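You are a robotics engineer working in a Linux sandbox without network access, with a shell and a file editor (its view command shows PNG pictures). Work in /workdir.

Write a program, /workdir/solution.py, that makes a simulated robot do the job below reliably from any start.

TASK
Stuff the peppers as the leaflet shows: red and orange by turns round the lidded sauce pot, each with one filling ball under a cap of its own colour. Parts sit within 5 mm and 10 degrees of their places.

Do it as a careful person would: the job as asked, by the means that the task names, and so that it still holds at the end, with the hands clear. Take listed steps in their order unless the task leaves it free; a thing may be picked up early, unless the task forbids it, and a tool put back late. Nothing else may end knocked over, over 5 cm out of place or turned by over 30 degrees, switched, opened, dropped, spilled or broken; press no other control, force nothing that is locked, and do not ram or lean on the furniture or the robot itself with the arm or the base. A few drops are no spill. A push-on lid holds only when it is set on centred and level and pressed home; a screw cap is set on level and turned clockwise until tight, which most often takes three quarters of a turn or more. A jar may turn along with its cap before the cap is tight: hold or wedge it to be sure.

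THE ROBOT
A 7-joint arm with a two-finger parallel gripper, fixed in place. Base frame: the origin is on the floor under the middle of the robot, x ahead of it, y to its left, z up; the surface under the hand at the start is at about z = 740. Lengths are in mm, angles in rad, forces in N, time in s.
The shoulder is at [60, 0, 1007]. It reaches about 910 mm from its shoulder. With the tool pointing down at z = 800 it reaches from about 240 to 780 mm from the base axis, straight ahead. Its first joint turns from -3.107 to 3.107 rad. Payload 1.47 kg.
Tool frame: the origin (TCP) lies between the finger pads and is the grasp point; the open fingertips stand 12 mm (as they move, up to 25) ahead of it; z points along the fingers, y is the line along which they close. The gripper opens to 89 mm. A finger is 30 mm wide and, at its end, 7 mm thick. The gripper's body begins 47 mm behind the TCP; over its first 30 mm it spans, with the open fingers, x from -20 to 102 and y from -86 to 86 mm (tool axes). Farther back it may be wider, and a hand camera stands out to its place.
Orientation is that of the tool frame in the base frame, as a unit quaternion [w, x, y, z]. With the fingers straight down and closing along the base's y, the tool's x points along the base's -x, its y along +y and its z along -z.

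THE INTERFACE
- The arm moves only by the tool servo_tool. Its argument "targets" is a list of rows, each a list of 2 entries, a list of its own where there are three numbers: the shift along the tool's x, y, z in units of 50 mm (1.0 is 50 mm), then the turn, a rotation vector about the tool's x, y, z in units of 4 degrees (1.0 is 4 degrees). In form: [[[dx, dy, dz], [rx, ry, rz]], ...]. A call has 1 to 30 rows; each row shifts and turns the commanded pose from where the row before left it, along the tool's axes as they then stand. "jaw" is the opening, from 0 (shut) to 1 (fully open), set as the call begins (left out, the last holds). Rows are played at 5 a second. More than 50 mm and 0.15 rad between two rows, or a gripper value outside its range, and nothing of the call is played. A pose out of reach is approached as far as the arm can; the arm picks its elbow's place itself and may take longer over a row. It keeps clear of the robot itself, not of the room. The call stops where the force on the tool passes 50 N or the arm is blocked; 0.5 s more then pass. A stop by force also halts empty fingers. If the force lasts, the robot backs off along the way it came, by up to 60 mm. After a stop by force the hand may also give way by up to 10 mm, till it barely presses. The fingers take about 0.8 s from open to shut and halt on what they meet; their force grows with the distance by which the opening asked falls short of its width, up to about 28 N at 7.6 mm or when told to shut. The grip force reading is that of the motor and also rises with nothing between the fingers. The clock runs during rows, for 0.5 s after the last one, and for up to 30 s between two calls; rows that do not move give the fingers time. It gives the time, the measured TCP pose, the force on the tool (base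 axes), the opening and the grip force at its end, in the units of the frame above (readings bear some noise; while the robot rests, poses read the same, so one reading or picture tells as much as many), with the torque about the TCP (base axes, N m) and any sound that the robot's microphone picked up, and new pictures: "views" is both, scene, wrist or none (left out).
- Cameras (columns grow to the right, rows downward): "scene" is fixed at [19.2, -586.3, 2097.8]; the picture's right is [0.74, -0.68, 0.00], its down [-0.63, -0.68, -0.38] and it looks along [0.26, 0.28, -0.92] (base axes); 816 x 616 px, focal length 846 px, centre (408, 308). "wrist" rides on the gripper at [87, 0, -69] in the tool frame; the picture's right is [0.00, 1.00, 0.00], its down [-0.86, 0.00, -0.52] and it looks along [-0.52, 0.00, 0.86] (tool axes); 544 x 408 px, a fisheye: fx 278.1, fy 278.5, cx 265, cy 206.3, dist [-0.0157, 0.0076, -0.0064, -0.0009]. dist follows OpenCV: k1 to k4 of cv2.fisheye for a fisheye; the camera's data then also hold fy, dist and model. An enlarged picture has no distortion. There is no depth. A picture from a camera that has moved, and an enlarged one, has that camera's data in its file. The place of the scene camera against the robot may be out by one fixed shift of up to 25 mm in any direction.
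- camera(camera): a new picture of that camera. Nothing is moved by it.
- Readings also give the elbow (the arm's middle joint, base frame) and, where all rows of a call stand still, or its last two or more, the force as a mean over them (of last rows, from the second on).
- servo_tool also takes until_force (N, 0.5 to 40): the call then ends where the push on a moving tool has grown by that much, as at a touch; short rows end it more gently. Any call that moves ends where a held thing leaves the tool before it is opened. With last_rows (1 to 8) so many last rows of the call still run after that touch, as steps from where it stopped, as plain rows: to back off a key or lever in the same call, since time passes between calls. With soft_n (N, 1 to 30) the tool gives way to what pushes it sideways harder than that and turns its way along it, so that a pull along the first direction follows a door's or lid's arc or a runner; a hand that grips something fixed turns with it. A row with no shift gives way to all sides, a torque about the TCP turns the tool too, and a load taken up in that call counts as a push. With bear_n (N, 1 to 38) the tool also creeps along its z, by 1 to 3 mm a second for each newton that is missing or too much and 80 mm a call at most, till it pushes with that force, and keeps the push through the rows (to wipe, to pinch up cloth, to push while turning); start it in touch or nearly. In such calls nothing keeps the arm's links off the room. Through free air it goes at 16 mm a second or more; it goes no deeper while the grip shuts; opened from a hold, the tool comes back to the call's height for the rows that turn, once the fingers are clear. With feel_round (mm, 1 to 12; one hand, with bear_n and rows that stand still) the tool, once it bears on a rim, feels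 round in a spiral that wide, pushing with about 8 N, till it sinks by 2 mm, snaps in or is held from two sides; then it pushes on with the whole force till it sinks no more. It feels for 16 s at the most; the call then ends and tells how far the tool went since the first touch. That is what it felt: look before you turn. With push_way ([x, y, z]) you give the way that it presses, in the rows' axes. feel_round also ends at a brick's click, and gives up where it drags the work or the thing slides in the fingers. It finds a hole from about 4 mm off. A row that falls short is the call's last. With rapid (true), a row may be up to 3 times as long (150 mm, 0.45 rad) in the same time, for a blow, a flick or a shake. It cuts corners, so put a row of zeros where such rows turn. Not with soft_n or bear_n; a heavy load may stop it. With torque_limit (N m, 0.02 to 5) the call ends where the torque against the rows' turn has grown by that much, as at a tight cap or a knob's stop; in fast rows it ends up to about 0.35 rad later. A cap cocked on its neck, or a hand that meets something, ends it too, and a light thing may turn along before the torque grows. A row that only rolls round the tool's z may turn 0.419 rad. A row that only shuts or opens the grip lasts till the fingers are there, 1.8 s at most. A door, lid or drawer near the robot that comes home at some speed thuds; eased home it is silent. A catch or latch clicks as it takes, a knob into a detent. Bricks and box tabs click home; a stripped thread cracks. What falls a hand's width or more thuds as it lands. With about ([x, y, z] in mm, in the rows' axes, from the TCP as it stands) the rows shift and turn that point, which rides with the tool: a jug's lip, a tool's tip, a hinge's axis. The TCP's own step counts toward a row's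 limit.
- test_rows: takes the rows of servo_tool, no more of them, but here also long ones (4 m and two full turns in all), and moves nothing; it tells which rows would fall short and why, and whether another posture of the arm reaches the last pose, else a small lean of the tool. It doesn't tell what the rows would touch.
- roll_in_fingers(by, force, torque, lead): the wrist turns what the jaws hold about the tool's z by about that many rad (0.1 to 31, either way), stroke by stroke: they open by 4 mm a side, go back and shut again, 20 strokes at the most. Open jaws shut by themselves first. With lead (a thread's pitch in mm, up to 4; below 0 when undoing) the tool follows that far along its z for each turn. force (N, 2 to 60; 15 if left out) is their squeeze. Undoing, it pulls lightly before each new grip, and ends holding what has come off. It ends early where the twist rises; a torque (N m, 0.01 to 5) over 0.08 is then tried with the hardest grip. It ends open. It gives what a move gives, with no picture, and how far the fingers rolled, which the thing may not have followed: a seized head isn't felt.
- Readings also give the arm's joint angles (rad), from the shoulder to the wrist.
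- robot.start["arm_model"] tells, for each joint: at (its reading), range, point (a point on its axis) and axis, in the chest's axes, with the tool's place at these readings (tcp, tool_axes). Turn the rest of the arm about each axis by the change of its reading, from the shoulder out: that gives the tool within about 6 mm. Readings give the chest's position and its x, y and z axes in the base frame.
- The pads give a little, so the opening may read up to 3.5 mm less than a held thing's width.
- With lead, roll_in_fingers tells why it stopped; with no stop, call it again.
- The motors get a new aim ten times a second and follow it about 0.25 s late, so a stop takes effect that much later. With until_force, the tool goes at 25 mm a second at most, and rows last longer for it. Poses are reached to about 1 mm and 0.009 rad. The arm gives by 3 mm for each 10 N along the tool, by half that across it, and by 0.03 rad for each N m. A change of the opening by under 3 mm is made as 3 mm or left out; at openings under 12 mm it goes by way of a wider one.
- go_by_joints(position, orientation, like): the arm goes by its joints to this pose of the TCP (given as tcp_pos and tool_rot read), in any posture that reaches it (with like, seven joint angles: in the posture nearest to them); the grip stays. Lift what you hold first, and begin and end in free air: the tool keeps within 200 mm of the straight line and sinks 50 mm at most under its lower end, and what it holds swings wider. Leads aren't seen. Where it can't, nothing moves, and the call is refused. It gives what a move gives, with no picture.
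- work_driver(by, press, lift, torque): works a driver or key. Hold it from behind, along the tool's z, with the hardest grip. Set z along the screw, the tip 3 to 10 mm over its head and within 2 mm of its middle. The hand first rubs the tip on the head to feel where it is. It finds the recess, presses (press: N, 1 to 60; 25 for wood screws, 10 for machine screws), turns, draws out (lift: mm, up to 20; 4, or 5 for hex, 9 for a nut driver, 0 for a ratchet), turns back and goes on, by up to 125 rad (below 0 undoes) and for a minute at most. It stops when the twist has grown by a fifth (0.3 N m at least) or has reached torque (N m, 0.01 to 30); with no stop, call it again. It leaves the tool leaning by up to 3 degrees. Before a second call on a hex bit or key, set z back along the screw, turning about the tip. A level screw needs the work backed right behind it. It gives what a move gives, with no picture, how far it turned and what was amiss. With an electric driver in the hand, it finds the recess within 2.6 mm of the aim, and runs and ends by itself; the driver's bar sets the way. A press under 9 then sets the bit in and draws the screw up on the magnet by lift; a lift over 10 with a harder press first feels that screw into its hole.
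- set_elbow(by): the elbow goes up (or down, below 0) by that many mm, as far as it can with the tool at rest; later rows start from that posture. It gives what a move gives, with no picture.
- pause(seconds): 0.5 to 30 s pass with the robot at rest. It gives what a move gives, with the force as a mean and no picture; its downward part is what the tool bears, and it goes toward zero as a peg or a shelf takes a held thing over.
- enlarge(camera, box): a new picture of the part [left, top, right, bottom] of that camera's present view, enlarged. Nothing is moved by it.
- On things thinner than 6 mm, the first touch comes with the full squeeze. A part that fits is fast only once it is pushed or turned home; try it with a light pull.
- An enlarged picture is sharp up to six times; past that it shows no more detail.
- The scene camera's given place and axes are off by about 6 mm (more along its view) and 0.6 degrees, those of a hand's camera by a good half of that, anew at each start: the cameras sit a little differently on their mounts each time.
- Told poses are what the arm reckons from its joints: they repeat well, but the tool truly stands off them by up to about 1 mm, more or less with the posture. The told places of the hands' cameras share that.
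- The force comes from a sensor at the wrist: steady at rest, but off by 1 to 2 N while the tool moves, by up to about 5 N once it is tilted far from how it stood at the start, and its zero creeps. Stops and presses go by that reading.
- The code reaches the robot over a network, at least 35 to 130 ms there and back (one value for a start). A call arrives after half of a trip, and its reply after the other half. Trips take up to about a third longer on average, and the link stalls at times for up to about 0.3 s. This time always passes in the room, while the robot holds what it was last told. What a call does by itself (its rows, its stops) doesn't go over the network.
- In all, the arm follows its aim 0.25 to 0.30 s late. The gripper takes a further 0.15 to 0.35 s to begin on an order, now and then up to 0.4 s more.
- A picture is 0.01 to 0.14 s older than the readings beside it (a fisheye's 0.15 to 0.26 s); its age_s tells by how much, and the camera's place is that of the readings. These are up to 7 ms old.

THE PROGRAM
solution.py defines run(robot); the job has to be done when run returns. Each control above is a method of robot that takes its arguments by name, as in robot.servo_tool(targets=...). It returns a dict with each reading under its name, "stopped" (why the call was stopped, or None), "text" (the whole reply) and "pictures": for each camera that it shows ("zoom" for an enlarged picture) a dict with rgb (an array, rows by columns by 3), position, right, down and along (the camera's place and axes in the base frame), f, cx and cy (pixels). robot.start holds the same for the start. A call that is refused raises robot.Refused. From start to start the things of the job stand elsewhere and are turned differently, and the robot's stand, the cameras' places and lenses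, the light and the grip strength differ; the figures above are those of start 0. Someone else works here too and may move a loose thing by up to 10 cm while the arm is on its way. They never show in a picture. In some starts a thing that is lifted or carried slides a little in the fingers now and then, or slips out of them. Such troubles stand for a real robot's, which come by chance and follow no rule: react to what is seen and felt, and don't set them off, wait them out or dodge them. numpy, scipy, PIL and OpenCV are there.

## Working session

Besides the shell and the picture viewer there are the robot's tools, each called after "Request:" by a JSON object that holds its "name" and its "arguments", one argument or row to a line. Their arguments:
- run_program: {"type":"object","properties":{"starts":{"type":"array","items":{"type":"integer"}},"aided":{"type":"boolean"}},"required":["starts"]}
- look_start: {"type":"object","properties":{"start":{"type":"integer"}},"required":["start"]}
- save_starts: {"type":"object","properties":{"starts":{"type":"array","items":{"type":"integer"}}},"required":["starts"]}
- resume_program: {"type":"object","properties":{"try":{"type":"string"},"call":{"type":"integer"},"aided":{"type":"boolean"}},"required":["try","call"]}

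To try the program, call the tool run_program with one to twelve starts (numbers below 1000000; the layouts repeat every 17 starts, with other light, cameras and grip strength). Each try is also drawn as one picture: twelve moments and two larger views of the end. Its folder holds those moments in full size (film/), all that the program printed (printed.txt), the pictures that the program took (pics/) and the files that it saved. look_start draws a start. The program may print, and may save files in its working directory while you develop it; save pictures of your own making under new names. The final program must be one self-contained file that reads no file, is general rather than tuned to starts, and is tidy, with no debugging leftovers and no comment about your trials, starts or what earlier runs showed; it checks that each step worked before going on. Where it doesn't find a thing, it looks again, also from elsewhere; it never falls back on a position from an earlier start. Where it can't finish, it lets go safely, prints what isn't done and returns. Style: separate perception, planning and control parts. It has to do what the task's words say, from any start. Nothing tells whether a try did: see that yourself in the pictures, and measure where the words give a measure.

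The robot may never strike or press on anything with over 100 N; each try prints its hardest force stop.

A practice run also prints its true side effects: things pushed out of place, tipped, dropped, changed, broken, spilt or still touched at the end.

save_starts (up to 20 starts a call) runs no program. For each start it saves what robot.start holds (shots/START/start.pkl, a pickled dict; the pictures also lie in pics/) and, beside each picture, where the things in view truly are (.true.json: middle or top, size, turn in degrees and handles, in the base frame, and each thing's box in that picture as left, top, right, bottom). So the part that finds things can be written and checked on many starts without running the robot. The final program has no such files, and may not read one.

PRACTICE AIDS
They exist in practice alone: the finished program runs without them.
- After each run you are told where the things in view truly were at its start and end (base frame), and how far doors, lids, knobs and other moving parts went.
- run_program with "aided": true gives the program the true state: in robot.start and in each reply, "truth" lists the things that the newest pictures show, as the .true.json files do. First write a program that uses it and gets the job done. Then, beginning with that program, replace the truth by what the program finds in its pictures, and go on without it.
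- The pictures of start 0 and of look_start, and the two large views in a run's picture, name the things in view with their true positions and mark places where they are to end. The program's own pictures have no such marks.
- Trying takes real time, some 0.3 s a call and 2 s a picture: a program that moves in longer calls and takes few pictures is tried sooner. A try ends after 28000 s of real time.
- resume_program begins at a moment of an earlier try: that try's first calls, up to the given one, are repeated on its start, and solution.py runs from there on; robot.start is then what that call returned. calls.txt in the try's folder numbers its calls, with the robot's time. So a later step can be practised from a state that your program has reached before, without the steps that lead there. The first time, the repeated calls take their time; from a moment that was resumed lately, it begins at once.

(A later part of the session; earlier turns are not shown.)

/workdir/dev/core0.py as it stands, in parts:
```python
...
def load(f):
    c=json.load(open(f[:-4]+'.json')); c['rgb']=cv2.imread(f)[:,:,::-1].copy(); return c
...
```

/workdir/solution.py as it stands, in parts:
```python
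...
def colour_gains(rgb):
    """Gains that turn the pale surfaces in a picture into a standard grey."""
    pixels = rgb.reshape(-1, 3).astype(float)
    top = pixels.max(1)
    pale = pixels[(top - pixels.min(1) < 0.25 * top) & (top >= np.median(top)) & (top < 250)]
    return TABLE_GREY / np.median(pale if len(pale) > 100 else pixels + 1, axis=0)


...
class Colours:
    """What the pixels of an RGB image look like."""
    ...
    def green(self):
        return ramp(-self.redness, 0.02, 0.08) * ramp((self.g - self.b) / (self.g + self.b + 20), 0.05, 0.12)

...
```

View /tmp/balls6.png

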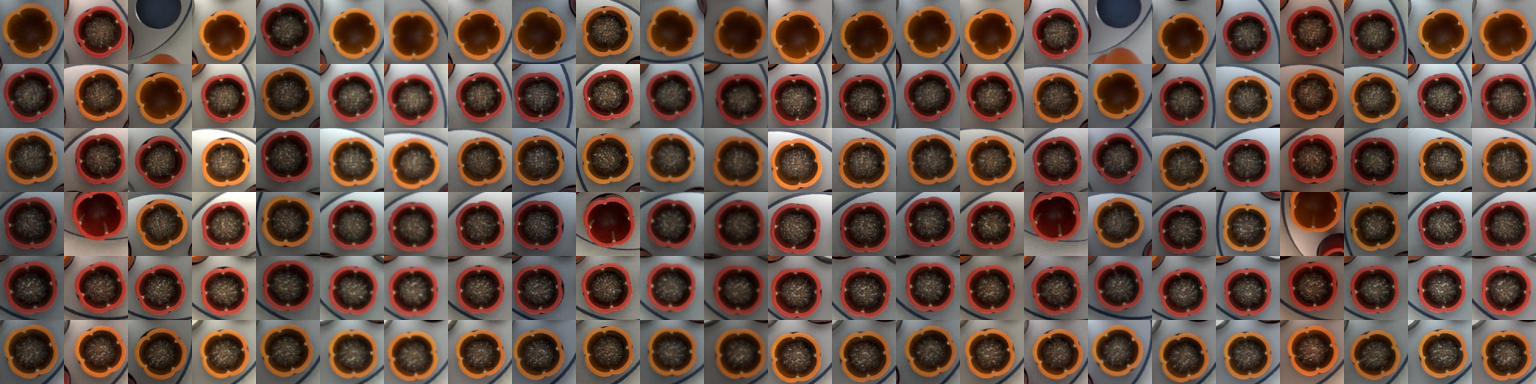

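View /tmp/moved.png

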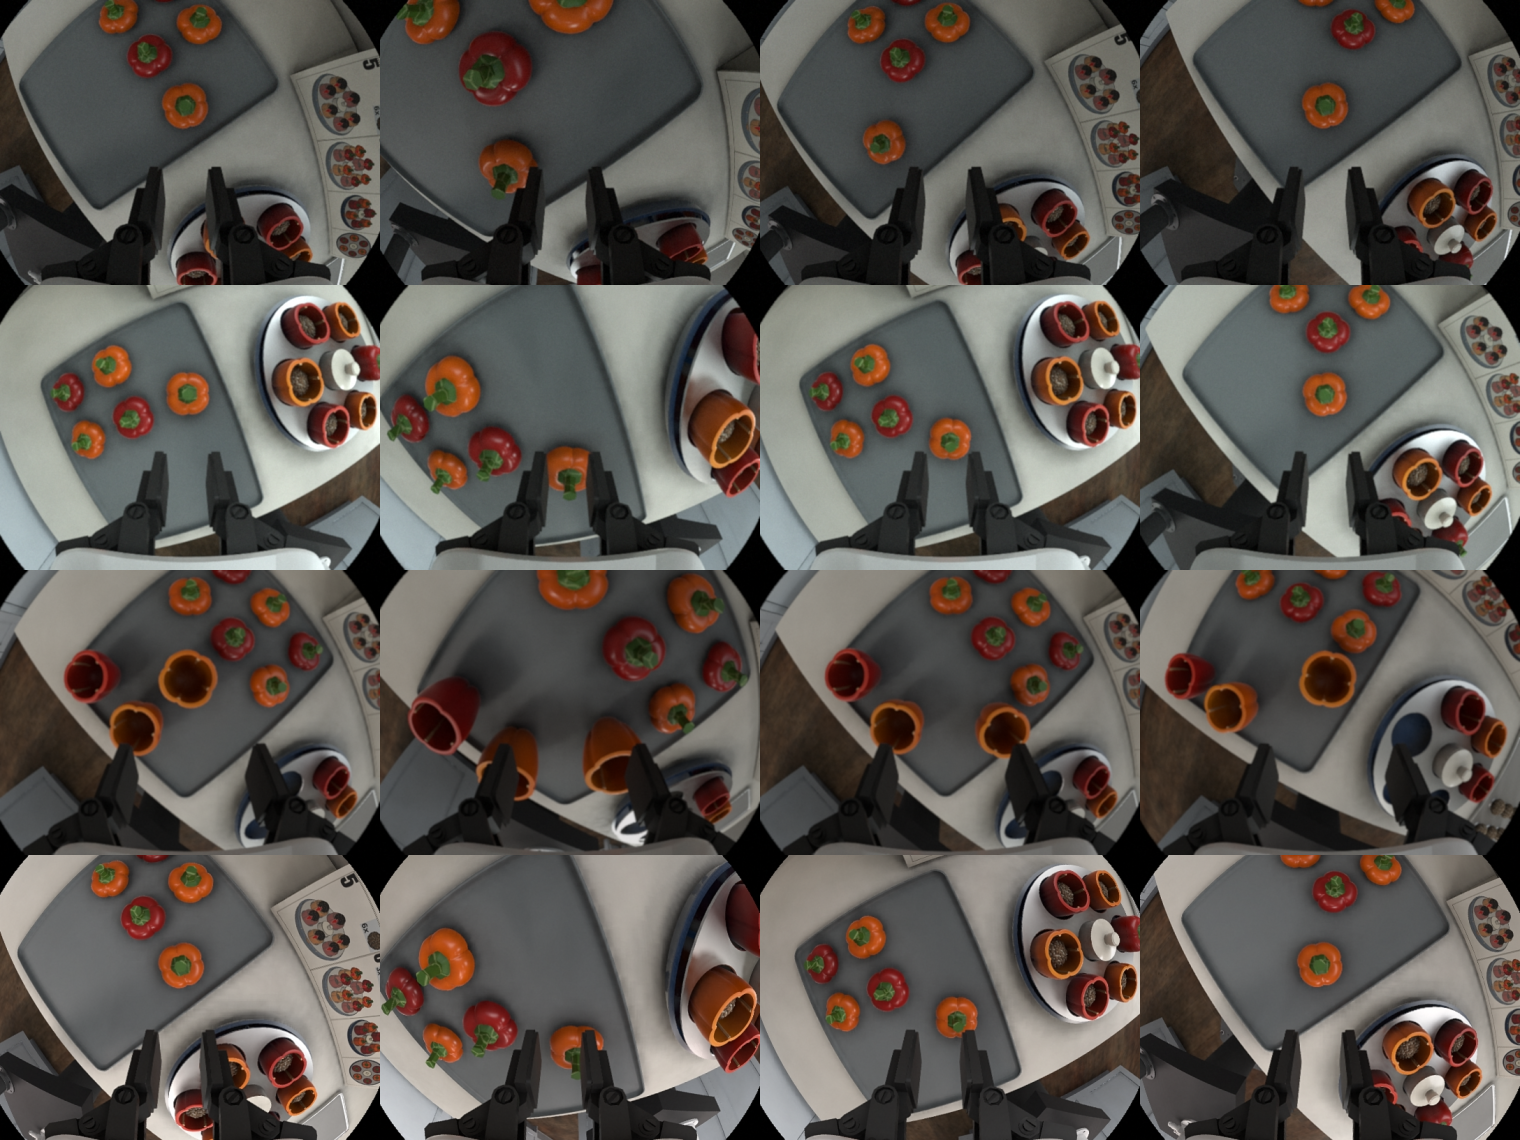

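View /tmp/slip.png

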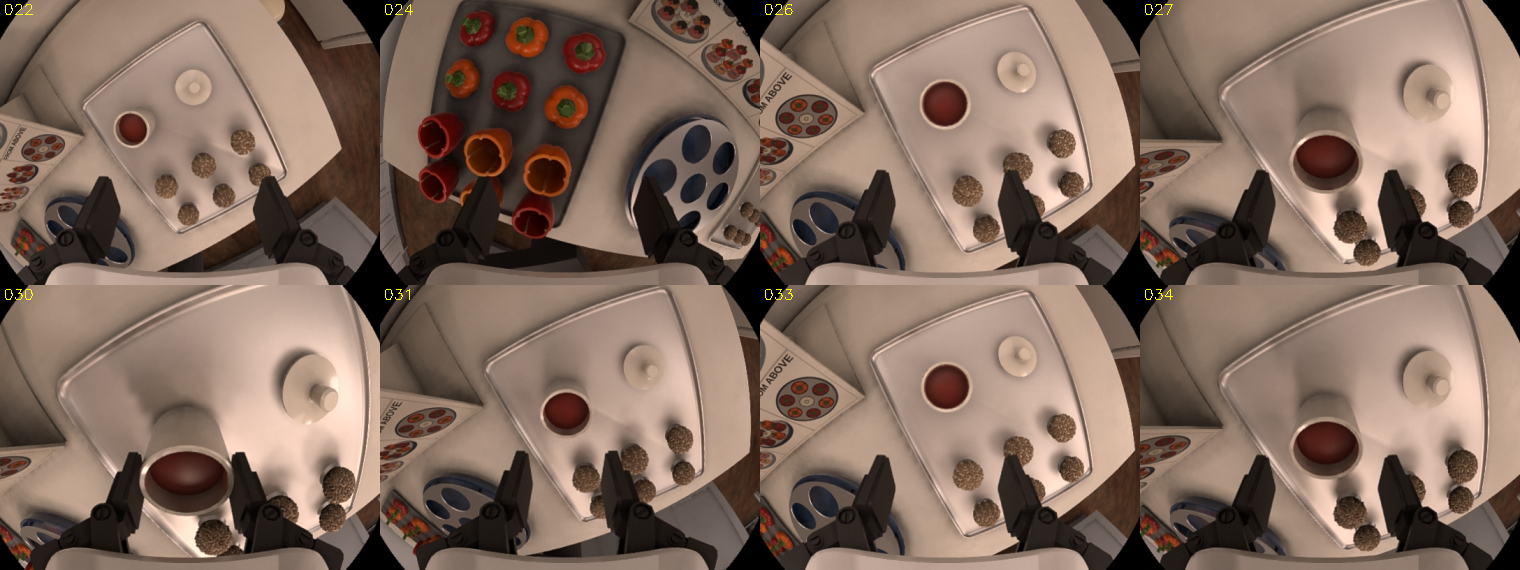

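```bash
cd /workdir && python - <<'E'
import glob,json,numpy as np,cv2,sys
sys.path.insert(0,'/workdir')
import solution as S
R={100:(409,-67,-90),101:(488,247,-44),102:(440,-166,-90),103:(421,328,-41),104:(411,318,-39),105:(450,352,-45),106:(412,306,-42),107:(490,-19,-86),108:(447,-19,-86),109:(488,320,-42),110:(429,35,-86),111:(433,35,-87),
2001:(464,-66,-89),3417:(440,-166,-90),5230:(489,-15,-86),7788:(411,318,-39),12345:(450,352,-45),23456:(440,-73,-88),40404:(464,-66,-89),65537:(411,318,-39),123457:(450,352,-45),314159:(488,247,-44),555001:(411,318,-39),987654:(490,-19,-86)}
cols=[]
for s,r in R.items():
    d=glob.glob(f'/workdir/runs/02[01]_start{s}')[0]
    fs=sorted(glob.glob(d+'/pics/*_wrist.png')); P=[np.array(json.load(open(f[:-4]+'.json'))['position']) for f in fs]
    col=[]
    for k in range(6):
        h=np.array(r[:2])+81.3*np.array([np.cos(np.radians(r[2]+60*k)),np.sin(np.radians(r[2]+60*k))]); last=None
        for f,p in zip(fs,P):
            if np.hypot(*(p[:2]-h))<12 and abs(p[2]-1005)<6:
                im=cv2.imread(f); rgb=im[...,::-1].astype(float); c=S.Colours(cv2.GaussianBlur(rgb*S.colour_gains(rgb),(0,0),1.2))
                if c.green[125:180,238:293].sum()<100: last=im
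        col.append(cv2.resize(last[100:205,213:318],(64,64),interpolation=cv2.INTER_AREA))
    cols.append(np.vstack(col))
cv2.imwrite('/tmp/balls6b.png',np.hstack(cols))
E
cmp solution.py runs/021_start2001/solution.py && cmp solution.py runs/020_start100/solution.py && echo same; cat runs/02[01]_start*/printed.txt | sort | uniq -c; grep -l "sit true" runs/02[01]_start*/printed.txt | wc -l
```

```text
same
     24 Done: the pot is lidded and the six peppers are stuffed and capped.
      1 orange cap in place 2: it doesn't sit true
      3 orange cap in place 2: it isn't where it was a moment ago
      1 orange cap in place 4: it doesn't sit true
      2 orange pepper in place 2: it doesn't sit true
      1 orange pepper in place 4: it doesn't sit true
      1 orange pepper in place 4: it isn't where it was a moment ago
      1 red cap in place 1: it doesn't sit true
      1 red cap in place 3: it doesn't sit true
      1 red pepper in place 5: it doesn't sit true
      1 sauce pot in the middle: it slipped out of the fingers
7
```

View /tmp/balls6b.png

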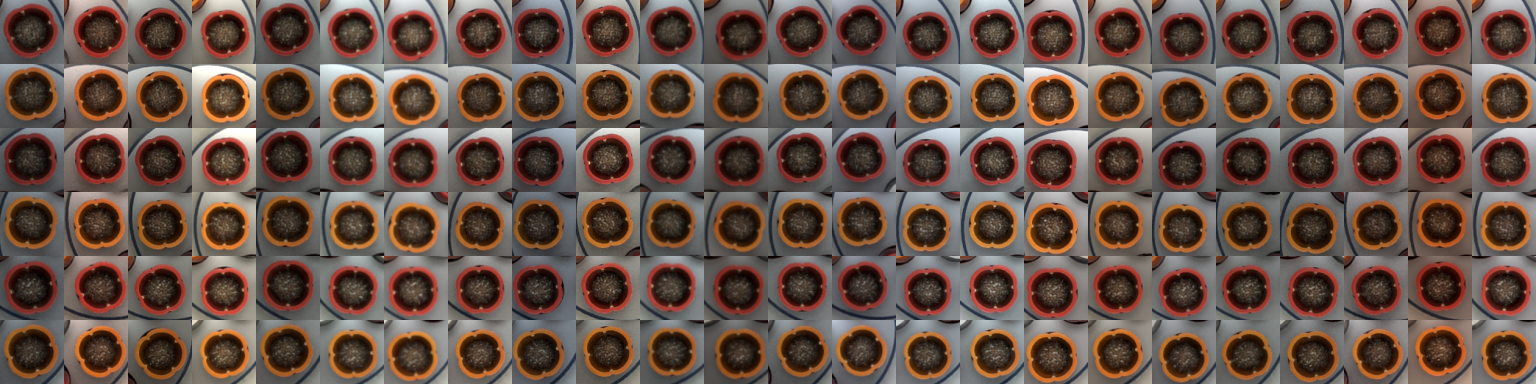

